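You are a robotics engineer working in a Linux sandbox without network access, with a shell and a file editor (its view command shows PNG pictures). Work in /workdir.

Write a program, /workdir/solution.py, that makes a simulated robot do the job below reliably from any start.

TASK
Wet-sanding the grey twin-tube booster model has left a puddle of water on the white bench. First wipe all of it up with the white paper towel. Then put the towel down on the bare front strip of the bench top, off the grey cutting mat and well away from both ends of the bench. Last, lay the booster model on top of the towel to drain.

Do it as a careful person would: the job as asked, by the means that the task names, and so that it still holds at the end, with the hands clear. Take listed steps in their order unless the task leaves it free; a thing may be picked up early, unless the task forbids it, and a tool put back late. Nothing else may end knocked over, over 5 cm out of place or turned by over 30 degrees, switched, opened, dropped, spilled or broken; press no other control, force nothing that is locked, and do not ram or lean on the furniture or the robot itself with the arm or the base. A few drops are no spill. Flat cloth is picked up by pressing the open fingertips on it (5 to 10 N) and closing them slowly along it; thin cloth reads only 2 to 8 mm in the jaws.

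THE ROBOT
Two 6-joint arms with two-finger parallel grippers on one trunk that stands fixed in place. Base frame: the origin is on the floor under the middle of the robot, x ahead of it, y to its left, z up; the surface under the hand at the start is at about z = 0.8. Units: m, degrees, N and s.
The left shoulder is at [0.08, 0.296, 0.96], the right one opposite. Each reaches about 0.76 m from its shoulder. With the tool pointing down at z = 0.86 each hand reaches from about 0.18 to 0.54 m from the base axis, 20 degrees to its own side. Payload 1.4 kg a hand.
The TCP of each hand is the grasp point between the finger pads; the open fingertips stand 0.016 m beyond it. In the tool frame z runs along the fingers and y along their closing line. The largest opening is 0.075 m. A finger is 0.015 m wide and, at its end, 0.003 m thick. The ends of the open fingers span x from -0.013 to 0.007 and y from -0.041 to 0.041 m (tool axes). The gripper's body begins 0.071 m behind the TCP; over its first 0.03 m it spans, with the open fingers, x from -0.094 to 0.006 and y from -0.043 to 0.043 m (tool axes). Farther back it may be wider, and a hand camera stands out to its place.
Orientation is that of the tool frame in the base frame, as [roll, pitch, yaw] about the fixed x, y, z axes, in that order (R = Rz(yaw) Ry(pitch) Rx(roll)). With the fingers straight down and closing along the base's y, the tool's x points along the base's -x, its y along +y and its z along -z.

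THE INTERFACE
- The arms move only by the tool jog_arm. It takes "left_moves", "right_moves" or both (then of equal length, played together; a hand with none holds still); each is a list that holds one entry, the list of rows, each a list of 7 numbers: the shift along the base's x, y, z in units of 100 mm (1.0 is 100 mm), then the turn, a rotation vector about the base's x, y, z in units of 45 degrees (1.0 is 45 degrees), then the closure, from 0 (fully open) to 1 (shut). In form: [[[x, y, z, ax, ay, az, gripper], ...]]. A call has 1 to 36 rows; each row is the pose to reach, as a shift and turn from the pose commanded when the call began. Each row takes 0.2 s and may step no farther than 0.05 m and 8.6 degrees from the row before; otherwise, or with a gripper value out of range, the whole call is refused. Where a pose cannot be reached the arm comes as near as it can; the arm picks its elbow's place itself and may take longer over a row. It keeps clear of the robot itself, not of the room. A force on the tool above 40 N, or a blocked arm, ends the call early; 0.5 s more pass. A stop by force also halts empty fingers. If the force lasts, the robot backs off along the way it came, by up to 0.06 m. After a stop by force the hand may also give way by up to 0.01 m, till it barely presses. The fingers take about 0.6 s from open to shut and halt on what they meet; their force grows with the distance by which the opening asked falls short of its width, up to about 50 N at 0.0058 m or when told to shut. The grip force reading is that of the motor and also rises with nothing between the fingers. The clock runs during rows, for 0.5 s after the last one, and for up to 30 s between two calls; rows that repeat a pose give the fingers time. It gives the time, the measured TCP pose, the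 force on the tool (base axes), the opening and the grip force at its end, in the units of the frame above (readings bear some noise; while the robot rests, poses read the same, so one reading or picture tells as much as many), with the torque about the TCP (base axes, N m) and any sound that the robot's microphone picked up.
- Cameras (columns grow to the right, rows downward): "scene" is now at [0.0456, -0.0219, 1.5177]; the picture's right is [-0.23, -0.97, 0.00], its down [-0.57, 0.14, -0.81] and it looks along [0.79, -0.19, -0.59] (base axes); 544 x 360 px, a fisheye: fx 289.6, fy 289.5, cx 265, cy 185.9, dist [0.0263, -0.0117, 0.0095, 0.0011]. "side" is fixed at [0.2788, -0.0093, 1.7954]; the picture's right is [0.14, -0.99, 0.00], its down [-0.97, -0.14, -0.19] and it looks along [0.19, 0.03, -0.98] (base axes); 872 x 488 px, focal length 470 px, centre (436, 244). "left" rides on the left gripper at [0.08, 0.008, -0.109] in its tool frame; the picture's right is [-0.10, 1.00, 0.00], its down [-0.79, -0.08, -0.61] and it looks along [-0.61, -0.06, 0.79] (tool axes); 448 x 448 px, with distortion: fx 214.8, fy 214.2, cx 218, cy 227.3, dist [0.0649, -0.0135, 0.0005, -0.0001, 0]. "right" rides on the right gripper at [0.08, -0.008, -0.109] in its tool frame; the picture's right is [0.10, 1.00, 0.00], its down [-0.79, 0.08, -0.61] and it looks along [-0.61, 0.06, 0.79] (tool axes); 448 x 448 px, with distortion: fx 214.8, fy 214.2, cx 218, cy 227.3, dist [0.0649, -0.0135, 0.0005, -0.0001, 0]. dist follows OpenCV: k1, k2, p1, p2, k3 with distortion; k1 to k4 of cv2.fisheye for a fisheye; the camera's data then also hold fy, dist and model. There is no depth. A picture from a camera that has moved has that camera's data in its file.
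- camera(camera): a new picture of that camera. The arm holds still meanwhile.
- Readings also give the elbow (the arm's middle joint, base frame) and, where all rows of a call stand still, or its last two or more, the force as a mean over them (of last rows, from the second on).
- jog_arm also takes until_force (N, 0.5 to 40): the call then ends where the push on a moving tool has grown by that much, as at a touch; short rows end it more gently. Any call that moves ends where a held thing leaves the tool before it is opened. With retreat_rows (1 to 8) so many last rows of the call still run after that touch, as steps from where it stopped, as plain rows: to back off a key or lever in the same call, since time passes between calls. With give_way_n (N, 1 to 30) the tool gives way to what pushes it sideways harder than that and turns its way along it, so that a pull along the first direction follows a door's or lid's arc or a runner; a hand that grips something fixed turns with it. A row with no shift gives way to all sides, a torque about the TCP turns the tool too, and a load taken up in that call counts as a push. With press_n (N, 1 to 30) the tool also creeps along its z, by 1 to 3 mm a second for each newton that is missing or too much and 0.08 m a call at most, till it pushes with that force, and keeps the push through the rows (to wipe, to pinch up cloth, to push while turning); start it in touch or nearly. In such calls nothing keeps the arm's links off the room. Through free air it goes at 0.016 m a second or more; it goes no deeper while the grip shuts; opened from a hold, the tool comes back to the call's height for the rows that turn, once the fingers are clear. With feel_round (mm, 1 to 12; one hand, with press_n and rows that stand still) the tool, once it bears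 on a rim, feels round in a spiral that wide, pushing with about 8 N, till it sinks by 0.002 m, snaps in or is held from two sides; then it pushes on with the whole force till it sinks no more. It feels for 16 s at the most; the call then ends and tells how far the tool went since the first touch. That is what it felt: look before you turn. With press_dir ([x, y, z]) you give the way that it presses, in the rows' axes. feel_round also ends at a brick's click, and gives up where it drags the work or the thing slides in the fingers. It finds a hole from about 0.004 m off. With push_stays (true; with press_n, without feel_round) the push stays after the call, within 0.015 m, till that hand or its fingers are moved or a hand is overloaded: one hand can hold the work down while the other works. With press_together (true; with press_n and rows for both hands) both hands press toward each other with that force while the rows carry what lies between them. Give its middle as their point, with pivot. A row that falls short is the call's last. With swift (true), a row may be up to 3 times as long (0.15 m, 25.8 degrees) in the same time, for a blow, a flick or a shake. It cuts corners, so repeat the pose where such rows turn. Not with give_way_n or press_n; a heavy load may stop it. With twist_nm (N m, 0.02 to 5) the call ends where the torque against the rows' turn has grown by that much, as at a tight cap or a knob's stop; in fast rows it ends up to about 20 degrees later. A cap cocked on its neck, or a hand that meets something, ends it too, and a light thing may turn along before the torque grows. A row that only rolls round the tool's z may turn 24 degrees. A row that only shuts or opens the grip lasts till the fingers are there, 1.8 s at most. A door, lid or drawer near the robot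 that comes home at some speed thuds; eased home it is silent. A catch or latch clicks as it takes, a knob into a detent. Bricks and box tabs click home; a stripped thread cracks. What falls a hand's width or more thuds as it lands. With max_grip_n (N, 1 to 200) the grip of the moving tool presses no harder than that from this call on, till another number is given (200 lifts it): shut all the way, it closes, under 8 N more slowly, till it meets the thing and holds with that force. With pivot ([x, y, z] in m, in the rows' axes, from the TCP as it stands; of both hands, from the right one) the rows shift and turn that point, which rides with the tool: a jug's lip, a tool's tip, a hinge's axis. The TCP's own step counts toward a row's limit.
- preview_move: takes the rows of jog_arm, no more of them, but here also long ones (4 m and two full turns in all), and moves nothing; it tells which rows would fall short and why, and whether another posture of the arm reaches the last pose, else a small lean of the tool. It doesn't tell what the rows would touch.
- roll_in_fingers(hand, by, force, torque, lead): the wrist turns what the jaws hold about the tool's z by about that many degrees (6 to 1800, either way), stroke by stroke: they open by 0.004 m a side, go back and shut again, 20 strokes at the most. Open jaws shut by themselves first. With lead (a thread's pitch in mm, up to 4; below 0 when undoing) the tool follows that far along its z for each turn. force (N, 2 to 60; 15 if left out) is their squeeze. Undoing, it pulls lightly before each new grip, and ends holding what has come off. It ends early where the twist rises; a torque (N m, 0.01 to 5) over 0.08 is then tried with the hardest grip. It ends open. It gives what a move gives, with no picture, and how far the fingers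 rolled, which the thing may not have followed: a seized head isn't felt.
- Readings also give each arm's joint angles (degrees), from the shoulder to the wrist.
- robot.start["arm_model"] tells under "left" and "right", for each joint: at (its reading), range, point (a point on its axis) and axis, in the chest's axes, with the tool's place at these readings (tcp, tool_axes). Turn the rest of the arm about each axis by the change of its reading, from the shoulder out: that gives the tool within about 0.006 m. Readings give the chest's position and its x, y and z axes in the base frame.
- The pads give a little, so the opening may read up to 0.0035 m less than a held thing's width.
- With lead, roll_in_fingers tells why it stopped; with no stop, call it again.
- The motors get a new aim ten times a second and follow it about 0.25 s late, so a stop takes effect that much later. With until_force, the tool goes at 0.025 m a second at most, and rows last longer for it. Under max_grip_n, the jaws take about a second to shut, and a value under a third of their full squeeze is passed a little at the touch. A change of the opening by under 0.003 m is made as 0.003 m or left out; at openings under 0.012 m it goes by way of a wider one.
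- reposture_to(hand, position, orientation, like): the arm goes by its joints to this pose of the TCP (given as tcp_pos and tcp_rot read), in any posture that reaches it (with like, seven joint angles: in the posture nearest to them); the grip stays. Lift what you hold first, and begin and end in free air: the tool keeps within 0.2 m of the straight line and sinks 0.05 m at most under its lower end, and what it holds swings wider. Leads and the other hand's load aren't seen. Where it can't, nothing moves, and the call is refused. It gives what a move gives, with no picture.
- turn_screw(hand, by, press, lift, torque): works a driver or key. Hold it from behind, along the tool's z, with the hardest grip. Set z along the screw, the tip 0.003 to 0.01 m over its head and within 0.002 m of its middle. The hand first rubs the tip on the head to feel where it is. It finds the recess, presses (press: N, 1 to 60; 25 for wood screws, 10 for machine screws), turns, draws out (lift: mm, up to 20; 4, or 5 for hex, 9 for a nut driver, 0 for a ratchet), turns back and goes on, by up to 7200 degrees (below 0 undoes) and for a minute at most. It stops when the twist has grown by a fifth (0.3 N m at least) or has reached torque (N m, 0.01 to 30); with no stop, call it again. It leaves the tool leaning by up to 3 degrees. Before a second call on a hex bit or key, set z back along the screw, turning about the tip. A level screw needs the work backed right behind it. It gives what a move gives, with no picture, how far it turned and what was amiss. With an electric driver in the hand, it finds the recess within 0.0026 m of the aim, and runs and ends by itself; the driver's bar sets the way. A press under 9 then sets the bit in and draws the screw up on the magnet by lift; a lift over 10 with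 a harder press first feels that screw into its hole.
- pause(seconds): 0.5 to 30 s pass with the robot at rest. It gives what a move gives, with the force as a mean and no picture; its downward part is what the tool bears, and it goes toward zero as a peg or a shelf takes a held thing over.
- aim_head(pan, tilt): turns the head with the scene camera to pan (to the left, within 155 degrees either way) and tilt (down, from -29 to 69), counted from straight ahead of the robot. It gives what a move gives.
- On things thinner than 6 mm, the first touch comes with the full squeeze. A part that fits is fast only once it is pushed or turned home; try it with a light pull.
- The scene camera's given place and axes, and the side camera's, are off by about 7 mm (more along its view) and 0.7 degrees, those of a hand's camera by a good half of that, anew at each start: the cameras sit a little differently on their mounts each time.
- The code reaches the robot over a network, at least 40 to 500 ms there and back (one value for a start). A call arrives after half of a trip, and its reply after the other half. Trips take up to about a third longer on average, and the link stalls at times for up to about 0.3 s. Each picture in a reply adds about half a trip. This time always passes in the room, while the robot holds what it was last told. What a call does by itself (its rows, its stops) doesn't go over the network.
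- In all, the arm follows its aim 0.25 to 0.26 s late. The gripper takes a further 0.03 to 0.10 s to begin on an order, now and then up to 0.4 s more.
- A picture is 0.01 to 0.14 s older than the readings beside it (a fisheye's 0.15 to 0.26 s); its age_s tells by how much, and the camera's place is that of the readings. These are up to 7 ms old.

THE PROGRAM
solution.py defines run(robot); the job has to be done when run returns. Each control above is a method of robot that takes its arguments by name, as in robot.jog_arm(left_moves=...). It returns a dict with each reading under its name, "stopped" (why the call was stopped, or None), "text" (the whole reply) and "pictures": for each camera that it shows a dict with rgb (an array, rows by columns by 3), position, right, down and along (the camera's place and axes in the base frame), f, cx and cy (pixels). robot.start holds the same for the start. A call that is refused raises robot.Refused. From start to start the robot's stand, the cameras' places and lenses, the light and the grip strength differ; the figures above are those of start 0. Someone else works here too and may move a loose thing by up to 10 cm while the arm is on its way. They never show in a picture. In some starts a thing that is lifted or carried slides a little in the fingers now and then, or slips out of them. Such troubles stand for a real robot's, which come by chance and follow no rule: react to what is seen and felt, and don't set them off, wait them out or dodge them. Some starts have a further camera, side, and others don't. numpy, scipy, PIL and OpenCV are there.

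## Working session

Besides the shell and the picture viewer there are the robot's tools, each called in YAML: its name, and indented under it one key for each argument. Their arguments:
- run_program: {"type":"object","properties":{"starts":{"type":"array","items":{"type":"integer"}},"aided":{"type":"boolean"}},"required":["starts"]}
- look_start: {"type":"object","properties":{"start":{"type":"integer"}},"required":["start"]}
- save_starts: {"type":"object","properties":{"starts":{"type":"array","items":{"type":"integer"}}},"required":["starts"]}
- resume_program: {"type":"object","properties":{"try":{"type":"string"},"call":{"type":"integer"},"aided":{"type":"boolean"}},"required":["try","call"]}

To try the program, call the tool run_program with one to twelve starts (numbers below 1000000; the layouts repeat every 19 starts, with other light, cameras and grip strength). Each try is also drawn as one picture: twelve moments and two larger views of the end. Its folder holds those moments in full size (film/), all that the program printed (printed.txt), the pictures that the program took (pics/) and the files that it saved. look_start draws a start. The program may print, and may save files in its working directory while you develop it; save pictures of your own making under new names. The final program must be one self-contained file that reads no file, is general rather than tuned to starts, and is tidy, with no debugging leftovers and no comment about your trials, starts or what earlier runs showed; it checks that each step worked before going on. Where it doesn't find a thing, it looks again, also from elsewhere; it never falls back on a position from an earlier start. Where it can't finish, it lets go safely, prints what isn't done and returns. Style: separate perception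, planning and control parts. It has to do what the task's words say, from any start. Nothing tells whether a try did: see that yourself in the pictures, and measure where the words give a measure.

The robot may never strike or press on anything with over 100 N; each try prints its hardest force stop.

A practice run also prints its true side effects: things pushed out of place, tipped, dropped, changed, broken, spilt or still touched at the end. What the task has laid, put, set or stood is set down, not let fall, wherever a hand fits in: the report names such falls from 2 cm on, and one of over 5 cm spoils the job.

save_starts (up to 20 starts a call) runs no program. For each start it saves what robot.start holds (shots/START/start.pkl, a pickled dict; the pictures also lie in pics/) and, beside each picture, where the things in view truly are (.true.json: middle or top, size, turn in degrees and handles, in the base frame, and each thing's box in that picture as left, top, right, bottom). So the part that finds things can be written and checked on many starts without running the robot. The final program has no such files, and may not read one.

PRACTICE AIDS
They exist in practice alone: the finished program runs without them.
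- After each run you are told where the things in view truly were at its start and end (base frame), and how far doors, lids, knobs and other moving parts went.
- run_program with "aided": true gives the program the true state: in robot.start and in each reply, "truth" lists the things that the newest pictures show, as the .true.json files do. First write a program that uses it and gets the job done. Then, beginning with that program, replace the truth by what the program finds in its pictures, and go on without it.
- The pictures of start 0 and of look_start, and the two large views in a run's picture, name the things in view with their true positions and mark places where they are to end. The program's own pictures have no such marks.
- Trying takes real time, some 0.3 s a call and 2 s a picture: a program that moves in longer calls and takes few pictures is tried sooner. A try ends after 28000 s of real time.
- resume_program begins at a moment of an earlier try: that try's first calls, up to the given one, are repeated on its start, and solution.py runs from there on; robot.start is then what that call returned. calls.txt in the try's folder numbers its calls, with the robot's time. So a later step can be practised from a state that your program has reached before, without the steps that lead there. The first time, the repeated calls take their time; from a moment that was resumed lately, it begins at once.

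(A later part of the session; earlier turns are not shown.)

```bash
cd /workdir && cat src/b_see.py
```

```text
# ---------------------------------------------------------------- perception

CLEAR_EDGE, CLEAR_CORNER, CLEAR_TOWEL, CLEAR_BOOSTER = 0.3, 0.6, 0.45, 0.8      # the least scores that count as seen


class Found(NamedTuple):
    """Something seen on the bench. `size` runs along and across `angle`."""
    place: np.ndarray
    angle: float
    score: float = 0.0
    size: tuple = ()

    def offset(self, points):
        """How far points lie along and across from here."""
        return (points - self.place) @ heading(self.angle), (points - self.place) @ heading(self.angle + 90)

    def covers(self, points, margin):
        along, across = self.offset(points)
        return (abs(along) < self.size[0] / 2 + margin) & (abs(across) < self.size[1] / 2 + margin)

    def is_like(self, other, tolerance):
        return max(abs(np.r_[self.place - other.place, np.subtract(self.size, other.size)])) < tolerance


def strongest(findings, enough=0.0):
    """The finding with the highest score, if any reaches `enough`."""
    return max((found for found in findings if found and found.score >= enough),
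               key=lambda found: found.score, default=None)


class Camera:
    """One picture with its lens, split into log brightness, greenness and a mask of the usable pixels."""

    def __init__(self, picture, shift=0.0):
        self.position = np.array(picture["position"]) + shift
        self.axes = Rotation.from_matrix([picture["right"], picture["down"], picture["along"]]).as_matrix()
        self.focal = np.array([picture["f"], picture.get("fy", picture["f"])])
        self.centre = np.array([picture["cx"], picture["cy"]])
        self.dist = np.array(picture.get("dist", np.zeros(5)))
        self.fisheye = picture.get("model") == "fisheye"
        rgb = np.asarray(picture["rgb"], np.float32)
        red, green, blue = cv2.split(np.log(cv2.GaussianBlur(rgb, (0, 0), 0.6) + 4))
        self.bright = (red + green + blue) / 3
        self.washed_out = (rgb.max(axis=2) > 250).astype(np.float32)
        # Paper and water are a little greener than the bench, in sun and shade alike.
        self.green = green - (red + blue) / 2
        self.usable = np.ones_like(self.bright)

    def project(self, points):
        seen = (points - self.position) @ self.axes.T
        x, y = np.moveaxis(seen[..., :2] / np.maximum(seen[..., 2:], 1e-3), -1, 0)
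        k, r2 = self.dist, x * x + y * y
        if self.fisheye:
            angle = np.arctan(np.sqrt(r2))
            scale = angle * np.polyval([*k[3::-1], 1], angle ** 2) / np.sqrt(r2 + 1e-12)
            bent = x * scale, y * scale
        else:
            scale = np.polyval([k[4], k[1], k[0], 1], np.minimum(r2, 3.5))
            bent = (x * scale + 2 * k[2] * x * y + k[3] * (r2 + 2 * x * x),
                    y * scale + 2 * k[3] * x * y + k[2] * (r2 + 2 * y * y))
        return np.stack(bent, axis=-1) * self.focal + self.centre

    def fingertip_error(self, place, axes):
        """How far (tool axes) this hand camera is off its given place, from where its shut fingers end."""
        tip = place + axes @ FINGERTIP
        expected = self.project(tip)
        left, top = np.round(expected).astype(int) - 30
        window = np.exp(self.bright[top:top + 61, left:left + 61])
        patches, _ = ndimage.label(window < np.mean(np.percentile(window, [2, 70])))
        fingers = patches[-1, window[-1].argmin()]
        rows, columns = np.nonzero(patches == fingers)
        if not fingers or rows.min() < 5:
            return np.zeros(3)
        seen = np.array([left + columns[rows < rows.min() + 6].mean(), top + rows.min() - 0.5])
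        return axes.T @ self.axes[:2].T @ ((expected - seen) / self.focal * np.linalg.norm(tip - self.position))

    def mask_gripper(self, place, axes, opening):
        """Take the fingers and the body of the hand that carries this camera out of the picture."""
        parts = [[(x, side * (opening / 2 + y), z) for front, thick, z in ((0.008, 0.007, 0.02), (0.014, 0.031, -0.055))
                  for x in (-0.016, front) for y in (-0.003, thick)] for side in (1, -1)]
        parts.append([(x, y, z) for x in (-0.1, 0.012) for y in (-0.056, 0.056) for z in (-0.066, -0.1)])
        for corners in parts:
            outline = self.project(place + np.array(corners) @ axes.T)
            cv2.fillConvexPoly(self.usable, cv2.convexHull(outline.astype(np.int32)), 0)


class Plan:
    """A picture redrawn as seen from straight above. Axis 0 runs along `angle`, axis 1 to the left of it."""

    def __init__(self, camera, centre, reach, step, angle=0.0):
        self.centre, self.step, self.angle = centre, step, angle
        self.along, self.across = np.meshgrid(*[np.arange(-round(r / step), round(r / step) + 1) * step
                                                for r in np.broadcast_to(reach, 2)], indexing="ij")
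        self.points = centre + self.along[..., None] * heading(angle) + self.across[..., None] * heading(angle + 90)
        pixels = camera.project(self.points).astype(np.float32)
        self.bright, self.green, self.washed_out, self.usable = (
            cv2.remap(layer, pixels, None, cv2.INTER_LINEAR)
            for layer in (camera.bright, camera.green, camera.washed_out, camera.usable))

    def box(self, layer, along, across):
        """For every point, the mean of a layer over a rectangle that is given relative to this point."""
        spans = np.sort([along, across]) / self.step
        rows, columns = 2 * np.round((spans[:, 1] - spans[:, 0] - 1) / 2).clip(0).astype(int) + 1
        shift = -np.round(spans.mean(axis=1)).astype(int)
        return np.roll(cv2.blur(np.asarray(layer, np.float32), (columns, rows)), shift, (0, 1))

    def step_up(self, layer, axis, depth=0.009):
        """How clearly (-1 to 1) a layer steps up by 1 or more across every point, going along an axis."""
        def band(values, near, far):
            return self.box(values, *[(near, far), (-0.006, 0.006)][::1 - 2 * axis])
        rise = band(layer, 0.001, depth) - band(layer, -depth, -0.001)
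        rise *= band(self.usable, -depth, depth) > 0.99
        return rise / ndimage.maximum_filter1d(abs(rise), 2 * round(depth / self.step) + 1, axis).clip(1)

    def paper_edges(self):
        """Where paper begins, going along axis 0 and going along axis 1."""
        paper = self.bright / 0.1 + self.green / 0.024
        return self.step_up(paper, 0), self.step_up(paper, 1)


def best_match(camera, rate, centre, radius, extent, step, angles):
    """The place within `radius` and the angle at which `rate` (a plan to a map of scores) is highest."""
    def best(centre, radius, step, angle):
        plan = Plan(camera, centre, radius + np.array(extent), step, angle)
        scores = np.where(np.hypot(plan.along, plan.across) <= radius, rate(plan), -np.inf)
        index = np.unravel_index(scores.argmax(), scores.shape)
        return Found(plan.points[index], angle, float(scores[index]))
    rough = max((best(centre, radius, 2 * step, angle) for angle in angles), key=lambda found: found.score)
    return max((best(rough.place, 0.012, step, rough.angle + change) for change in range(-3, 4)),
               key=lambda found: found.score)


def find_flat_towel(camera, strip, centre, radius):
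    """The towel as a rectangle of its full size. Against a washed-out bench, two edges that meet are all there is."""
    length, width = TOWEL_LENGTH / 2, TOWEL_WIDTH / 2

    def rate(plan):
        ends, sides = plan.paper_edges()
        on_bench, seen = plan.points[..., 0] > strip.front + 0.03, plan.usable > 0.99
        long = [sign * plan.box(sides * on_bench, (-length, length), (-sign * width,) * 2) for sign in (1, -1)]
        short = [sign * plan.box(ends * on_bench, (-sign * length,) * 2, (-width, width)) for sign in (1, -1)]
        outline = (length * sum(long) + width * sum(short)) / (2 * length + 2 * width)
        white = np.percentile(plan.bright[seen], 85) if seen.any() else 0
        dark = plan.box(seen & (plan.bright < white - 0.4), (0.01 - length, length - 0.01), (0.01 - width, width - 0.01))
        return 0.6 * outline + 0.4 * np.minimum(np.maximum(*long), np.maximum(*short)) - 2 * dark
    found = best_match(camera, rate, at_height(centre, BENCH_Z), radius, (0.16, 0.1), 0.002, range(-90, 90, 3))
    return found._replace(size=(TOWEL_LENGTH, TOWEL_WIDTH))


def find_corner(camera, guess, side, radius):
    """A corner of the towel near a guess. Its long edge leaves along the angle, with the paper to `side` of it.

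    An edge that lies in a washed-out part of the picture is taken from the guess, and the score is then 0."""
    def edges(plan):
        ends, sides = plan.paper_edges()
        long = plan.box(side * sides, (0.004, 0.08), (0, 0)) - 0.5 * plan.box(side * sides, (-0.03, -0.012), (0, 0))
        return long, plan.box(ends, (0, 0), (side * 0.004, side * 0.07))

    def rate(plan):
        long, short = edges(plan)
        return (long + short + np.minimum(long, short)) / 3
    found = best_match(camera, rate, guess.place, radius, (0.1, 0.09), 0.001, guess.angle + np.arange(-20, 21, 4))
    long, short = (float(edge[100, 100]) for edge in edges(Plan(camera, found.place, 0.1, 0.001, found.angle)))
    if min(long, short) > CLEAR_EDGE and found.score > CLEAR_CORNER:
        return found
    if Plan(camera, guess.place, 0.04, 0.002).washed_out.mean() < 0.25:
        return None
    if long < CLEAR_EDGE or abs(wrap(found.angle - guess.angle)) > 12:
        return guess._replace(score=0.0)
    return Found(found.place + found.offset(guess.place)[0] * heading(found.angle), found.angle)


def find_booster(camera, centre, radius, angles=range(-90, 90, 4), step=0.0015):
    """Two light tubes with a dark gap between them."""
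    half, tube = TUBE_LENGTH / 2, TUBE_SPACING / 2

    def rate(plan):
        def strip(layer, middle, width):
            return plan.box(layer, (-0.005, 0.005), (middle - width, middle + width))
        gap = strip(plan.bright, 0, 0.004)
        tubes = np.minimum(strip(plan.bright, tube, 0.009), strip(plan.bright, -tube, 0.009))
        seen = strip(plan.usable, 0, tube + 0.009) > 0.99
        pattern = np.tanh((tubes - gap) / 0.4) * seen
        beyond = sum(plan.box(pattern.clip(0), (sign * (half + 0.006), sign * (half + 0.026)), (0, 0)) for sign in (1, -1))
        inside = plan.box(pattern, (-half, half), (0, 0)) / plan.box(seen, (-half, half), (0, 0)).clip(0.3)
        return inside - 0.15 * beyond
    found = best_match(camera, rate, at_height(centre, TUBE_Z), radius, (0.15, 0.04), step, angles)
    return found._replace(size=(TUBE_LENGTH, TUBE_SPACING + 2 * TUBE_RADIUS))


class Strip(NamedTuple):
    """The bare part of the bench: x of its front edge and of the mat, y as far as the front edge was seen."""
    front: float
    back: float
    right: float
    left: float


def find_strip(camera):
    """Going away from the robot, the picture turns white at the front edge and dark again at the mat."""
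    plan = Plan(camera, np.array([0.4, 0.0, BENCH_Z]), (0.33, 1.0), 0.003)
    steps = plan.step_up(plan.bright / 0.12, 0, depth=0.012)[9:-9]
    x, y = plan.points[9:-9, 0, 0], plan.points[0, :, 1]
    profile = steps[:, abs(y) < 0.35].mean(axis=1)
    rises = np.flatnonzero((profile == ndimage.maximum_filter1d(profile, 7)) & (profile > 0.5))
    falls = np.flatnonzero((profile == ndimage.minimum_filter1d(profile, 7)) & (profile < -0.2))
    if not len(rises) or not any(x[falls] > x[rises[0]] + 0.15):
        return None
    back = falls[x[falls] > x[rises[0]] + 0.15][0]
    front = rises[x[rises] < x[back] - 0.15][-1]
    edge = y[ndimage.uniform_filter1d(steps[max(front - 10, 0):front + 5].max(axis=0), 17) > 0.5]
    return Strip(x[front], x[back], edge.min(initial=0), edge.max(initial=0))


def first_strip(cameras):
    """The head's camera comes first: it looks at the bench's dark front face."""
    return next(filter(None, map(find_strip, cameras)), None)


def bench_contrast(camera, strip, middle, blur):
    """A plan of the strip, and how much darker and how much greener than the bench around it each point is."""
    centre = np.array([(strip.front + strip.back) / 2, middle, BENCH_Z])
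    plan = Plan(camera, centre, ((strip.back - strip.front) / 2 - 0.015, 0.38), 0.002)
    seen = plan.usable > 0.99
    if seen.mean() < 0.2:
        return plan, 0 * plan.bright, 0 * plan.green
    white = np.median(plan.bright[seen])
    seen &= ndimage.minimum_filter(plan.bright, 5) > white - 0.8
    bright = np.where(seen, plan.bright - white, 0)
    around = cv2.medianBlur((bright * 200 + 160).clip(0, 255).astype(np.uint8), 71) / 200 - 0.8
    terms = np.stack([plan.along ** i * plan.across ** j for i in range(2) for j in range(4 - 2 * i)], axis=-1)
    green, bare = cv2.GaussianBlur(np.where(seen, plan.green, np.median(plan.green[seen])), (0, 0), blur / 0.002), seen
    for _ in range(4):
        greener = green - terms @ np.linalg.lstsq(terms[bare], green[bare], rcond=None)[0]
        bare = seen & (abs(greener) <= np.percentile(abs(greener[seen]), 70))
    return plan, cv2.GaussianBlur(around - bright, (0, 0), 1.5) * seen, greener * seen * (plan.washed_out < 0.5)


def find_water(camera, strip, middle, hidden=None):
    """The largest patch within the strip that is both darker and greener than the bench. Its score is its area."""
    plan, darker, greener = bench_contrast(camera, strip, middle, 0.004)
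    wet = np.minimum(darker / 0.15, greener / 0.01)
    patches, count = ndimage.label((wet > 0.4) & (True if hidden is None else ~hidden(plan.points)))
    inner = np.setdiff1d(np.arange(1, count + 1), patches[[0, -1]])
    if not len(inner):
        return None
    patch = patches == inner[np.argmax(ndimage.sum(wet.clip(0, 1), patches, inner))]
    points = plan.points[patch]
    low, high = points.min(axis=0), points.max(axis=0)
    return Found((low + high) / 2, 0.0, float(wet[patch].clip(0, 1).sum() * plan.step ** 2), tuple(high - low)[:2])


def find_drops(camera, centre):
    """Small dark spots in a close view of the place that is being wiped. Returns their area."""
    plan = Plan(camera, centre, (0.08, 0.1), 0.001)
    bright = cv2.GaussianBlur(plan.bright, (0, 0), 1.2)
    darker = ndimage.grey_closing(bright, 21) - bright
    spots = (darker > 0.07) & (ndimage.minimum_filter(plan.usable, 9) > 0.99)
    return float(ndimage.binary_opening(spots, np.ones((3, 3)))[10:-10, 10:-10].sum() * plan.step ** 2)


def find_laid_towel(camera, strip, middle):
    """The towel on the strip in whatever shape: middle, direction, length and width. Its score is its area."""
    plan, _, greener = bench_contrast(camera, strip, middle, 0.006)
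    patches, count = ndimage.label(ndimage.binary_opening(greener > 0.006, np.ones((9, 9))))
    if not count:
        return None
    patch = patches == 1 + np.argmax(np.bincount(patches.ravel())[1:])
    points = plan.points[ndimage.binary_fill_holes(patch)]
    spread, directions = np.linalg.eigh(np.cov(points[:, :2].T))
    return Found(points.mean(axis=0), wrap(bearing(directions[:, 1]) - 90, 180) + 90,
                 len(points) * plan.step ** 2, tuple(np.sqrt(12 * spread[::-1])))


def find_moved_towel(camera, strip, towel, booster):
    """Where the laid towel fits clearly better than where it was, judged by all that the booster doesn't hide."""
    plan, _, greener = bench_contrast(camera, strip, towel.place[1], 0.006)
    paper = np.clip(greener / 0.006 - 1, -1, 1) * ~booster.covers(plan.points, 0.006)
    nearby, fits = np.hypot(*towel.offset(plan.points)) < 0.12, []
    for angle in towel.angle + np.arange(-30, 31, 6):
        outline = Found(plan.centre, angle, size=towel.size).covers(plan.points, 0)
        fit = (cv2.filter2D(paper + 1, -1, outline / outline.sum(), borderType=cv2.BORDER_CONSTANT) - 1) * nearby
        fits.append(Found(plan.points.reshape(-1, 3)[fit.argmax()], angle, float(fit.max()), towel.size))
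    return strongest(fits, max(paper[towel.covers(plan.points, 0)].mean() + 0.2, 0.1))


class Sight:
    """Takes the pictures, and keeps what has been learnt about how each camera is off its given place."""

    def __init__(self, robot, arms):
        self.robot, self.arms = robot, arms
        self.shifts = {name: np.zeros(3) for name in ("scene", "side") if name in robot.start["pictures"]}
        self.mounts = {hand: np.zeros(3) for hand in HANDS}
        self.pictures = {}

    def take(self, name):
        return self.robot.camera(camera=name)["pictures"][name]

    def overhead(self):
        self.pictures = {name: self.take(name) for name in self.shifts}
        return self.cameras(self.pictures)

    def cameras(self, pictures):
        return [Camera(picture, self.shifts[name]) for name, picture in pictures.items()]

    def from_hand(self, hand):
        place, axes = self.arms.pose(hand)
        camera = Camera(self.take(hand), axes @ self.mounts[hand])
        camera.mask_gripper(place, axes, self.arms.opening(hand))
        return camera

    def align_hand(self, hand):
        """With the fingers shut above the white bench: make the camera see them where they are."""
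        self.mounts[hand] = Camera(self.take(hand)).fingertip_error(*self.arms.pose(hand))

    def align_overhead(self, corner, side):
        """Make the overhead cameras see a corner of the towel where a hand has seen it from close by."""
        for name, picture in self.pictures.items():
            seen = find_corner(Camera(picture), corner, side, 0.035)
            if seen and seen.score:
                self.shifts[name] = corner.place - seen.place
```

```bash
cd /workdir && cat src/c_plan.py
```

```text
# ---------------------------------------------------------------- planning

SHOULDER = {hand: np.array([0.06, 0.3 * SIDE[hand], 0.96]) for hand in HANDS}
PARK = {hand: (np.array([0.25, 0.45 * SIDE[hand], 1.0]), tool_axes(0)) for hand in HANDS}
PINCH_OPENING = 0.05
PINCH_DEPTH, PINCH_INSET = 0.018, 0.031         # of the fingertips' middle, from the short and the long edge
TOW_Z = BENCH_Z + 0.028
TRAIL, TRAIL_SKEW = 0.215, 21                   # a towed sheet turns about a point this far from its pinched corner
HANG = 0.11                                     # of the towel below the fingers
BAND_LENGTH, BAND_WIDTH = 0.24, 0.07            # of a towel that has hung from one hand
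TUBE_OPENING = 0.046
CARRY = 0.04 * UP
FAR_LOOK, NEAR_LOOK = 0.12, 0.05                # how far short of the booster the hand stops to look
STRETCH_AXES = {"left": tool_axes(-80, 12, -30), "right": tool_axes(80, 31, 52)}


def lookout_pose(hand, place):
    """A pose from which this hand's camera sees a place in front of its fingers."""
    away = level(place - SHOULDER[hand])
    angle, reach = bearing(away), np.clip(np.linalg.norm(away) - 0.1, 0.3, 0.5)
    return at_height(SHOULDER[hand] + reach * heading(angle), BENCH_Z + 0.2), tool_axes(angle, 25)


def farther(hand, place, axes):
    """The same pose a little farther from the shoulder, to see whether there is reach to spare."""
    return place + 0.012 * heading(bearing(place - SHOULDER[hand])), axes


def corner_for(hand, towel):
    """The corner on this hand's side of the long edge that faces the robot (or will, once the towel is turned)."""
    angle, (length, width) = wrap(towel.angle - 45, 180) + 45, towel.size
    place = towel.place + SIDE[hand] * length / 2 * heading(angle) + width / 2 * heading(angle + 90)
    return Found(place, wrap(angle + 180 * (hand == "left")))


def towel_from(hand, tip, angle):
    """Where a flat towel lies that this hand has pinched, if its long edge leaves the hand along `angle`."""
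    middle = (tip + (TOWEL_LENGTH / 2 - PINCH_DEPTH) * heading(angle)
              + SIDE[hand] * (TOWEL_WIDTH / 2 - PINCH_INSET) * heading(angle + 90))
    return Found(at_height(middle, BENCH_Z), angle, size=(TOWEL_LENGTH, TOWEL_WIDTH))


def pinch_pose(hand, corner, lean):
    """Both fingertips on the paper, closing across the long edge. A corner that was only guessed gets more room."""
    room = 0.0 if corner.score else 0.008
    tip = (corner.place + (PINCH_DEPTH + room) * heading(corner.angle)
           + SIDE[hand] * (PINCH_INSET + room / 2) * heading(corner.angle + 90))
    axes = tool_axes(corner.angle, lean)
    return tip - axes @ FINGERTIP, axes


def tow_path(start, angle, strip):
    """A way for the right hand that leaves the towel flat along the strip, its far end in reach of the left hand.

    The sheet follows like a trailer: it is drawn off the mat, swung round its axle, and backed up if need be.
    Returns the poses and the direction of the long edge at the end."""
    place, trail = at_height(start, TOW_Z), angle - TRAIL_SKEW
    axle, poses = place + TRAIL * heading(trail), []
    if angle < 60:
        near = max(strip.front + 0.02, 0.21)
        stops = [np.array([(start[0] + near) / 2, start[1] - 0.035, TOW_Z]), np.array([near, start[1] - 0.055, TOW_Z])]
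        poses += [(stops[0], tool_axes(angle + 15, 12)), (stops[1], tool_axes(angle + 35))]
        for point in np.concatenate([np.linspace(place, stops[0]), np.linspace(*stops)]):
            trail = bearing(axle - point)
            axle = point + TRAIL * heading(trail)
        poses += [(axle - TRAIL * heading(t), tool_axes(max(t + 20, angle + 35), 4)) for t in np.linspace(trail, 70, 6)[1:]]
        place, trail = poses[-1][0], 70
    free = corner_for("left", towel_from("right", place, trail + TRAIL_SKEW))
    back_up = np.clip(-0.045 - free.place[1], 0, 0.06)
    poses.append((place + back_up * heading(trail), tool_axes(min(trail + 18, 90), 8)))
    return poses, trail + TRAIL_SKEW


def band_path(hand, strip):
    """Up until the towel hangs free from this hand, then down and sideways, which lays it straight along the strip."""
    return [(np.array([strip.front + 0.13, y * SIDE[hand], z]), tool_axes(-85 * SIDE[hand], lean))
            for y, z, lean in ((0.0, BENCH_Z + 0.3, 30), (0.22, TOW_Z, 10), (0.29, TOW_Z, 10))]


def band_from(hand, tip, misses):
    """Where the band lies that this hand has laid out. Each miss of its far end suggests that it is shorter."""
    length = BAND_LENGTH - 0.025 * (misses % 3)
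    return Found(at_height(tip - [0, SIDE[hand] * length / 2, 0], BENCH_Z), 90.0, size=(length, BAND_WIDTH))


def towel_between(tips, flat):
    """Where the towel lies at the end of an inward stroke: it trails behind the fingertips."""
    width = 0.095 if flat else 0.055
    return Found(at_height(np.mean(tips, axis=0) + [width / 2 - 0.002, 0, 0], BENCH_Z), 90.0,
                 size=(np.linalg.norm(tips[0] - tips[1]) + 2 * PINCH_DEPTH, width))


class Wipe(NamedTuple):
    """One stroke of the stretched towel, from `start` to `end` in x.

    Its ways are lists of x, y and height of the point midway between the two hands' fingertips."""
    start: float
    end: float
    y: float

    @property
    def sense(self):
        return np.sign(self.end - self.start)

    def hang(self):
        return [(self.start, self.y, HANG + 0.04)]

    def lay(self):
        return [(self.start, self.y, HANG + 0.01), (self.start + 0.1 * self.sense, self.y, 0.003)]

    def draw(self):
        return [(self.end, self.y, 0.003)]

    def peel(self):
        """Back over the towel and up, so that it drags no water along."""
        return [(self.end - 0.07 * self.sense, self.y, 0.09), (self.end - 0.08 * self.sense, self.y, HANG + 0.04)]


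def wipe_outward(water, strip):
    """From before the water to just past it."""
    x, y, _ = water.place
    start = max(x - 0.12, strip.front + 0.05)
    return Wipe(start, max(x + water.size[0] / 2 + 0.01, start + 0.11), y + 0.035)


def wipe_inward(water, strip, lane, overrun):
    """From the mat's edge back over the same spot, with the part of the towel that `lane` picks."""
    x, y, _ = water.place
    return Wipe(strip.back - 0.032, np.clip(x - overrun, strip.front + 0.07, strip.back - 0.2), y + lane)


def stretch_poses(points, span):
    return {hand: [(np.array([x, y + SIDE[hand] * span / 2, BENCH_Z + height]) - axes @ FINGERTIP, axes)
                   for x, y, height in points] for hand, axes in STRETCH_AXES.items()}


class TubeGrip(NamedTuple):
    """The left hand round the middle of the nearer tube, leaning away from the shoulder, one way round or the other."""
    lean: float
    way_round: int

    def pose(self, booster, back=0.0, opening=TUBE_OPENING):
        """`back` short of the grip. While the fingers are open, the farther one is in line with the gap."""
        outward = bearing(booster.place - SHOULDER["left"])
        across = outward + wrap(booster.angle + 90 - outward, 180)
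        axes = tool_axes(across + 90 * self.way_round, self.lean, across)
        aside = max(opening / 2 + 0.0015 - TUBE_SPACING / 2 * np.cos(np.radians(self.lean)), 0)
        tube = booster.place - TUBE_SPACING / 2 * heading(across)
        return tube - (back + 0.003 + self.lean / 4000) * axes[:, 2] + self.way_round * aside * axes[:, 1], axes

    def carried(self, booster, target, by):
        """The pose that puts the booster on the target's middle, turned `by` so many degrees."""
        place, axes = self.pose(booster, opening=0)
        middle = at_height(target.place, TUBE_Z) - [0.005, 0, 0]    # the soft arm creeps outward as it touches down
        return middle + turn(UP, by) @ (place - booster.place), turn(UP, by) @ axes


def carries(booster, towel, strip):
    """Grips, targets and turns that bring the booster lengthwise onto the towel, the best first.

    The last ones only bring it to the bare strip, from where the wrist can take it the other way round."""
    halfway = Found(np.array([strip.back - 0.065, 0.25, BENCH_Z]), 90.0)
    for target in (towel, halfway):
        least = wrap(target.angle - booster.angle, 180)
        for lean in (20, 28, 36, 8):
            for way_round in (-1, 1):
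                for by in (least, wrap(least + 180)):
                    yield TubeGrip(lean, way_round), target, by


def beside(booster, seen):
    """A close view tells the direction and the sideways place; along its length the booster stays where it was."""
    return Found(seen.place + seen.offset(booster.place)[0] * heading(seen.angle), seen.angle)


def at_arrival(far, near):
    """The wrist's sag shifts a thing in proportion to its distance, so two sightings tell where it will be met."""
    drift = -near.offset(far.place)[1] * NEAR_LOOK / (FAR_LOOK - NEAR_LOOK)
    return near._replace(place=near.place + np.clip(drift, -0.006, 0.006) * heading(near.angle + 90))


def lies_on(booster, towel):
    """Both tubes rest on the towel over nearly their whole length, or squarely on one that is crumpled up small."""
    feet = [booster.place + along * heading(booster.angle) + across * heading(booster.angle + 90)
            for along in (-0.4 * TUBE_LENGTH, 0.4 * TUBE_LENGTH) for across in (-TUBE_SPACING / 2, TUBE_SPACING / 2)]
    return bool(towel._replace(size=np.maximum(towel.size, booster.size)).covers(np.array(feet), 0.002).all())


def well_placed(towel, strip):
    """On the bare strip, off the mat and far from where the bench's front edge ends."""
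    along, across = (size / 2 * heading(towel.angle + by) for size, by in zip(towel.size, (0, 90)))
    reach_x, reach_y, _ = abs(along) + abs(across)
    x, y, _ = towel.place
    return (strip.front < x - reach_x and x + reach_x < strip.back
            and strip.right + 0.2 < y - reach_y and y + reach_y < strip.left - 0.2)
```

```bash
cd /workdir && cat src/d_do.py
```

```text
# ---------------------------------------------------------------- control

class Unfinished(Exception):
    """The job can't go on; the text says why."""


class Slipped(Exception):
    """A hand has lost the towel."""


class Arms:
    """Moves the hands through poses given in the base frame, and keeps the latest readings."""

    def __init__(self, robot):
        self.robot, self.state = robot, robot.start
        self.aim = {hand: self.pose(hand) for hand in HANDS}
        self.width = {hand: self.opening(hand) for hand in HANDS}

    def pose(self, hand):
        return (np.array(self.state[hand + "_tcp_pos"]),
                Rotation.from_euler("xyz", self.state[hand + "_tcp_rot"], degrees=True).as_matrix())

    def tip(self, hand):
        place, axes = self.pose(hand)
        return place + axes @ FINGERTIP

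    def opening(self, hand):
        return self.state[hand + "_opening"]

    def holds_paper(self, hand):
        return self.width[hand] == 0 and self.opening(hand) > 0.0002

    def rows(self, hand, path):
        start, start_axes = self.aim[hand]
        return [[[*((place - start) * 10).tolist(),
                  *(Rotation.from_matrix(axes @ start_axes.T).as_rotvec(degrees=True) / 45).tolist(),
                  float(np.clip(1 - width / MAX_OPENING, 0, 1))] for place, axes, width in path]]

    def can_reach(self, hand, *poses):
        path = [(*pose, self.width[hand]) for pose in poses]
        return "every row is in reach" in self.robot.preview_move(**{hand + "_moves": self.rows(hand, path)})["text"]

    def eased(self, hand, *poses):
        """The poses, turned about the vertical just enough to keep the wrist off its stop."""
        for ease in (0, 5, -5, 10, -10, 15, -15):
            turned = [(place, turn(UP, ease) @ axes) for place, axes in poses]
            if self.can_reach(hand, *turned):
                return turned
        return poses

    def play(self, paths, **options):
        """Run rows of (place, axes, opening). False if they were cut short."""
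        for first in range(0, max(map(len, paths.values()), default=0), 36):
            parts = {hand: path[first:first + 36] for hand, path in paths.items()}
            self.state = self.robot.jog_arm(**{hand + "_moves": self.rows(hand, part) for hand, part in parts.items()},
                                            **options)
            cut_short = self.state["stopped"] or "out of reach" in self.state["text"]
            for hand, part in parts.items():
                self.aim[hand], self.width[hand] = self.pose(hand) if cut_short else part[-1][:2], part[-1][2]
            if cut_short:
                return False
        return True

    def move(self, ways, speed, opening=None, **options):
        """Take each hand through its list of poses in straight lines, all hands in step."""
        paths = {hand: [] for hand in ways}
        here = {hand: self.aim[hand] for hand in ways}
        for goals in zip(*ways.values()):
            legs = {hand: (place - here[hand][0], Rotation.from_matrix(axes @ here[hand][1].T).as_rotvec())
                    for hand, (place, axes) in zip(ways, goals)}
            count = int(np.ceil(max(max(np.linalg.norm(shift) / (0.2 * speed), np.degrees(np.linalg.norm(spin)) / 7, 1)
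                                    for shift, spin in legs.values())))
            for hand, (shift, spin) in legs.items():
                (place, axes), width = here[hand], self.width[hand] if opening is None else opening
                paths[hand] += [(place + shift * part, Rotation.from_rotvec(spin * part).as_matrix() @ axes, width)
                                for part in np.arange(1, count + 1) / count]
                here[hand] = paths[hand][-1][:2]
        return self.play(paths, **options)

    def close_in(self, hand, poses, speed, opening=None):
        """A short last move, aimed off by as much as the soft arm now stands beside its aim."""
        lag = np.clip(self.pose(hand)[0] - self.aim[hand][0], -0.012, 0.012)
        return self.move({hand: [(place - lag, axes) for place, axes in poses]}, speed, opening)

    def fingers(self, hands, openings, **options):
        return self.play({hand: [(*self.aim[hand], width) for width in openings] for hand in hands}, **options)

    def relax(self, hand, way):
        """Take the aim back to where the hand has come to rest along `way`, so that it no longer pushes."""
        place, axes = self.aim[hand]
        self.move({hand: [(place - way * max((place - self.pose(hand)[0]) @ way, 0), axes)]}, 0.05)

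    def wait(self, seconds):
        self.state = self.robot.pause(seconds=seconds)

    def park(self, *hands):
        """Straight up and out of the cameras' way."""
        hands = [hand for hand in hands if not np.allclose(self.aim[hand][0], PARK[hand][0])]
        rise = {hand: [(at_height(self.aim[hand][0], max(self.aim[hand][0][2], BENCH_Z + 0.09)), self.aim[hand][1])]
                for hand in hands}
        if any(self.pose(hand)[0][2] < BENCH_Z + 0.07 for hand in hands):
            self.move(rise, 0.12)
        for _ in range(2):
            if self.move({hand: [PARK[hand]] for hand in hands}, 0.22):
                break

    def level_fingers(self, hand, press):
        """Roll a pressing hand until the torque says that both fingertips bear the load."""
        place, axes = self.aim[hand]
        hinge = np.cross(axes[:, 1], UP)
        roll, step, before = 0.0, 1.0, 0.0
        for _ in range(10):
            share = np.dot(self.state[hand + "_torque"], hinge) / (press["press_n"] * self.width[hand] / 2)
            step /= 2 if share * before < 0 else 1
            if abs(share) < 0.45 or step < 0.2:
                break
            roll, before = roll + step * np.sign(share), share
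            self.play({hand: [(place, turn(hinge, roll) @ axes, self.width[hand])] * 2}, **press)

    def pinch_up(self, hand, place, axes):
        """Press the open fingertips on the paper, close them along it and lift a little."""
        self.close_in(hand, [(place + 0.014 * UP, axes)], 0.08, PINCH_OPENING)
        forward = heading(bearing(-axes[:, 0]))
        # A straight push makes the soft arm creep outward, so it slants back a little.
        press = {"press_n": 9, "press_dir": (-UP - 0.25 * forward).tolist()}
        self.fingers([hand], [PINCH_OPENING] * 12, **press)
        self.level_fingers(hand, press)
        self.fingers([hand], np.linspace(PINCH_OPENING, 0, 9)[1:], **press)
        self.move({hand: [(self.aim[hand][0] + 0.06 * UP, axes)]}, 0.08)
        self.aim[hand] = self.pose(hand)[0] + 0.005 * UP, axes
        return self.holds_paper(hand)


class Sheet:
    """The towel between both hands, which keep it as taut as it lay when they took it."""

    def __init__(self, arms):
        self.arms = arms
        self.taut = self.length() - 0.002
        self.span = self.taut - 0.004

    def length(self):
        return np.linalg.norm(level(self.arms.tip("left") - self.arms.tip("right")))

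    def move(self, points, speed):
        self.arms.move(stretch_poses(points, self.span), speed)
        self.span = min(self.span + 0.7 * (self.taut - self.length()), self.taut + 0.02)
        if not all(map(self.arms.holds_paper, HANDS)):
            raise Slipped

    def raise_towards(self, y):
        middle = (self.arms.tip("left") + self.arms.tip("right")) / 2
        self.move([(middle[0], middle[1] + np.clip(y - middle[1], -0.06, 0.06), HANG + 0.04)], 0.08)

    def draw(self, wipe, soak):
        self.move(wipe.lay(), 0.05)
        self.move(wipe.draw(), 0.018)
        self.arms.wait(soak)

    def wipe(self, wipe, soak):
        self.move(wipe.hang(), 0.12)
        self.draw(wipe, soak)
        self.move(wipe.peel(), 0.05)


class Job:
    """The three steps, each checked by sight or feel and tried again where it didn't work."""

    def __init__(self, robot):
        self.robot = robot
        self.arms = Arms(robot)
        self.sight = Sight(robot, self.arms)
        self.survey = self.strip = self.water = self.towel = None
        self.flat = True            # the towel still has its shape, with corners to be seen
        self.misses = 0
        self.to_do = ["wiping up the water", "putting the towel down on the front strip", "laying the booster on the towel"]

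    def do(self):
        self.get_ready()
        self.dry_the_bench()
        del self.to_do[0]
        if well_placed(self.towel, self.strip):
            del self.to_do[0]
        self.move_booster()
        del self.to_do[-1]

    def get_ready(self):
        self.arms.park(*HANDS)
        self.arms.fingers(HANDS, [0] * 3)
        for hand in HANDS:
            self.sight.align_hand(hand)
        for tilt in (52, 44, 62):
            self.arms.state = self.robot.aim_head(pan=0, tilt=tilt)
            self.strip = first_strip(self.sight.overhead())
            if self.strip:
                self.survey = self.sight.pictures
                return
        raise Unfinished("the bench's front edge and the mat were not seen")

    def search(self, find, place, enough, cameras=None):
        """The best that the overhead cameras find; failing that, what a free hand's camera finds from above."""
        found = strongest(map(find, cameras or self.sight.overhead()), enough)
        for hand in sorted(HANDS, key=lambda hand: -SIDE[hand] * place[1]):
            if not found and not self.arms.holds_paper(hand):
                self.arms.move({hand: [lookout_pose(hand, place)]}, 0.2, 0.0)
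                found = strongest([find(self.sight.from_hand(hand))], enough)
                self.arms.park(hand)
        return found

    def strip_middle(self, y=0.0):
        return np.array([(self.strip.front + self.strip.back) / 2, y, BENCH_Z])

    # ---- the towel

    def dry_the_bench(self):
        for _ in range(14):
            holders = [hand for hand in HANDS if self.arms.holds_paper(hand)]
            if self.towel and self.misses >= 3:
                self.flat = False
            if not holders:
                self.take_first_corner()
            elif len(holders) == 1:
                self.take_second_corner(*holders)
            elif self.wipe() and self.put_towel_down():
                return
            else:
                self.flat = False
            self.arms.park(*[hand for hand in HANDS if not self.arms.holds_paper(hand)])
        raise Unfinished("the towel could not be kept in both hands until the bench was dry")

    def find_towel(self):
        """Flat as it lay at first or, once it has been handled, as a band of any shape on the strip."""
        middle = np.array([self.strip.back, 0.0, BENCH_Z])
        for y in (-0.12, 0.2) if self.flat else ():
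            found = self.search(lambda camera: find_flat_towel(camera, self.strip, middle, 0.38),
                                middle + [0.05, y, 0], CLEAR_TOWEL)
            if found:
                return found
        for y in (0.1, -0.2) if self.towel else ():
            found = self.search(lambda camera: find_laid_towel(camera, self.strip, y), self.strip_middle(y), 0.004)
            if found:
                self.flat = False
                return found._replace(size=(found.size[0], BAND_WIDTH))
        raise Unfinished("the towel was not found")

    def take_first_corner(self):
        """Pinch the towel with the right hand and tow it onto the strip."""
        corner = self.pinch("right", corner_for("right", self.find_towel()))
        if corner and self.flat:
            poses, angle = tow_path(self.arms.pose("right")[0], corner.angle, self.strip)
            if not self.arms.move({"right": poses}, 0.09) and self.arms.holds_paper("right"):
                here = self.arms.pose("right")[0]
                passed = np.argmin([np.linalg.norm(place - here) for place, _ in poses[:-1]] + [np.inf])
                self.arms.move({"right": poses[passed + 1:] or poses}, 0.09)
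            self.towel = towel_from("right", self.arms.tip("right"), angle)

    def take_second_corner(self, holder):
        """Pinch the far end with the free hand. A towel that has lost its shape is first laid out as a band."""
        hand = HANDS[1 - HANDS.index(holder)]
        if not self.water:
            self.find_puddle()
        if self.flat:
            guess = corner_for(hand, self.towel)
            seen = strongest(find_corner(camera, guess, SIDE[hand], 0.07) for camera in self.sight.overhead())
            self.pinch(hand, (seen or guess)._replace(score=0.0))
            return
        for pose in band_path(holder, self.strip):
            self.arms.move({holder: [pose]}, 0.08)
        if self.arms.holds_paper(holder):
            self.pinch(hand, corner_for(hand, band_from(holder, self.arms.tip(holder), self.misses)))

    def find_puddle(self):
        """In the pictures without arms and their shadows, now that the cameras are aligned with the hands."""
        cameras = self.sight.cameras(self.survey)
        self.strip = first_strip(cameras) or self.strip
        for y in (0.1, 0.35, -0.3):
            self.water = self.search(
                lambda camera: find_water(camera, self.strip, y, lambda points: self.towel.covers(points, 0.04)),
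                self.strip_middle(y), 8e-4, cameras)
            if self.water:
                return
        raise Unfinished("the puddle was not found")

    def pinch(self, hand, corner):
        """Home in on a corner with the hand's camera and pinch it up. Returns the corner if the paper is held."""
        self.misses += 1
        for lean in (20, 28, 36):
            place, axes = pinch_pose(hand, corner, lean)
            if self.arms.can_reach(hand, (place + 0.09 * UP, axes), farther(hand, place, axes)):
                break
        for height, radius, speed in ((0.095, 0.055, 0.2), (0.045, 0.025, 0.1)):
            place, axes = pinch_pose(hand, corner, lean)
            self.arms.move({hand: [(place + height * UP, axes)]}, speed, 0.0)
            if self.flat:
                seen = find_corner(self.sight.from_hand(hand), corner, SIDE[hand], radius)
                if not seen and self.misses < 3:        # it may have been moved
                    return None
                corner = seen or corner
        if corner.score:
            self.sight.align_overhead(corner, SIDE[hand])
        if not self.arms.pinch_up(hand, *pinch_pose(hand, corner, lean)):
            return None
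        self.misses = 0
        return corner

    def wipe(self):
        """Draw the towel over the water until no drops are seen, then once more. False if a hand lost it."""
        sheet, last = Sheet(self.arms), wipe_inward(self.water, self.strip, -0.06, 0.105)
        try:
            sheet.raise_towards(self.water.place[1])
            sheet.wipe(wipe_outward(self.water, self.strip), soak=4)
            for lane in (-0.02, -0.045, 0.0, -0.06):
                sheet.wipe(wipe_inward(self.water, self.strip, lane, 0.07), soak=2)
                sheet.move(last.hang(), 0.1)
                if min(find_drops(self.sight.from_hand(hand), self.water.place) for hand in HANDS) < 3e-5:
                    break
            sheet.draw(last, soak=3)
        except Slipped:
            return False
        return True

    def put_towel_down(self):
        """Let go where the last stroke ended, and look. True if no water is left."""
        felt = towel_between([self.arms.tip(hand) for hand in HANDS], self.flat)
        self.arms.fingers(HANDS, [0.01, 0.02, 0.03, 0.03])
        self.arms.park(*HANDS)
        cameras = self.sight.overhead()
        shapes = [find_laid_towel(camera, self.strip, felt.place[1]) for camera in cameras]
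        self.towel = strongest(shape for shape in shapes if shape and shape.is_like(felt, 0.045)) or felt

        def hidden(points):
            return (points[..., 0] < self.towel.place[0]) | self.towel.covers(points, 0.025) | ~self.water.covers(points, 0.09)
        if not strongest((find_water(camera, self.strip, felt.place[1], hidden) for camera in cameras), 2e-4):
            return True
        self.arms.move({"left": [lookout_pose("left", self.water.place)]}, 0.2, 0.0)
        rest = strongest([find_water(self.sight.from_hand("left"), self.strip, felt.place[1], hidden)], 2e-4)
        self.arms.park("left")
        self.water = rest or self.water
        return not rest

    # ---- the booster

    def move_booster(self):
        laid = False
        for tries_left in range(6, -1, -1):
            place, cameras = np.array([self.strip.back, self.towel.place[1], BENCH_Z]), self.sight.overhead()
            booster = self.search(lambda camera: find_booster(camera, place, 0.33), place, CLEAR_BOOSTER, cameras)
            if not booster:
                raise Unfinished("the booster was not found")
            self.towel = strongest(find_moved_towel(camera, self.strip, self.towel, booster)
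                                   for camera in cameras) or self.towel
            if laid and lies_on(booster, self.towel):
                return
            if tries_left:
                grip, target, by = self.choose_carry(booster)
                booster = self.grasp(booster, grip)
                laid = bool(booster) and self.set_down(*grip.carried(booster, target, by))
                self.release()
        raise Unfinished("the booster did not end up on the towel")

    def holds_tube(self):
        return self.arms.width["left"] == 0 and abs(self.arms.opening("left") - 2 * TUBE_RADIUS) < 0.006

    def see_booster(self, booster, radius):
        seen = find_booster(self.sight.from_hand("left"), booster.place, radius, booster.angle + np.arange(-12, 13, 4), 0.001)
        return beside(booster, seen) if seen.score >= CLEAR_BOOSTER else None

    def choose_carry(self, booster):
        """The first carry that the arm can do from end to end."""
        for grip, target, by in carries(booster, self.towel, self.strip):
            (start, start_axes), (end, end_axes) = grip.pose(booster), grip.carried(booster, target, by)
            if self.arms.can_reach("left", grip.pose(booster, FAR_LOOK), farther("left", start, start_axes),
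                                   (start + CARRY, start_axes), (end + CARRY, end_axes), (end, end_axes)):
                return grip, target, by
        raise Unfinished("the booster lies out of reach")

    def grasp(self, booster, grip):
        """Home in with the left hand's camera and grip a tube. Returns where the booster was, if it is held."""
        def approach(booster, *distances):
            return self.arms.eased("left", *[grip.pose(booster, distance) for distance in distances])
        self.arms.move({"left": approach(booster, FAR_LOOK)}, 0.2, TUBE_OPENING)
        far = self.see_booster(booster, 0.04)
        if not far:
            return None
        self.arms.move({"left": approach(far, NEAR_LOOK)}, 0.08)
        near = self.see_booster(far, 0.02)
        if not near:
            return None
        booster = at_arrival(far, near)
        for _ in range(3):
            self.arms.close_in("left", approach(booster, 0.9 * NEAR_LOOK, -0.008), 0.03)
            booster = self.see_booster(booster, 0.025)
            if not booster:
                return None
            place, axes = grip.pose(booster)
            _, sideways, short = (place - self.arms.pose("left")[0]) @ axes
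            if DEV: self.robot.note('miss', round(sideways, 4), round(short, 4))
            if abs(sideways) < 0.007 and short < 0.025:         # else a fingertip stands on a tube
                self.arms.relax("left", axes[:, 2])
                self.arms.fingers(["left"], [0] * 7, max_grip_n=15)
                return booster if self.holds_tube() else None
            self.arms.move({"left": approach(booster, 1.6 * NEAR_LOOK, NEAR_LOOK)}, 0.06)
        return None

    def carry(self, place, axes):
        """Take the held booster low over the bench and lower it until it rests. False if it didn't get there."""
        start, start_axes = self.arms.aim["left"]
        self.arms.move({"left": [(at_height(start, place[2]) + 1.2 * CARRY, start_axes)]}, 0.06)
        above, below = self.arms.eased("left", (place + CARRY, axes), (place - 0.016 * UP, axes))
        return (self.holds_tube() and self.arms.move({"left": [above]}, 0.1)
                and self.arms.close_in("left", [below], 0.025) and self.holds_tube())

    def set_down(self, place, axes):
        """Carry the booster to a pose, or else back to where it was. False if it went back or slipped out."""
        start = self.arms.aim["left"]
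        laid = self.carry(place, axes)
        if not laid and self.holds_tube():
            self.carry(*start)
        self.arms.relax("left", -UP)
        return laid

    def release(self):
        """Open just clear of the tube, draw the fingers out along their length and park."""
        self.arms.fingers(["left"], [0.036, 0.042, 0.042, 0.042])
        place, axes = self.arms.aim["left"]
        self.arms.move({"left": [(place - 0.07 * axes[:, 2], axes)]}, 0.06)
        self.arms.park("left")

    def let_go(self):
        """Lower whatever is still held onto the bench, open the hands and take them away."""
        for hand in HANDS:
            if self.arms.holds_paper(hand):
                place, axes = self.arms.aim[hand]
                self.arms.move({hand: [(at_height(place, TOW_Z), axes)]}, 0.05)
                self.arms.fingers([hand], [0.044] * 4)
        self.arms.park(*HANDS)


def run(robot):
    job = Job(robot)
    try:
        job.do()
    except (Unfinished, robot.Refused) as trouble:
        print("Stopped:", trouble)
        try:
            job.let_go()
        except robot.Refused as refusal:
            print("The hands could not be cleared:", refusal)
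    print("Not done: " + "; ".join(job.to_do) if job.to_do else "Done.")
```

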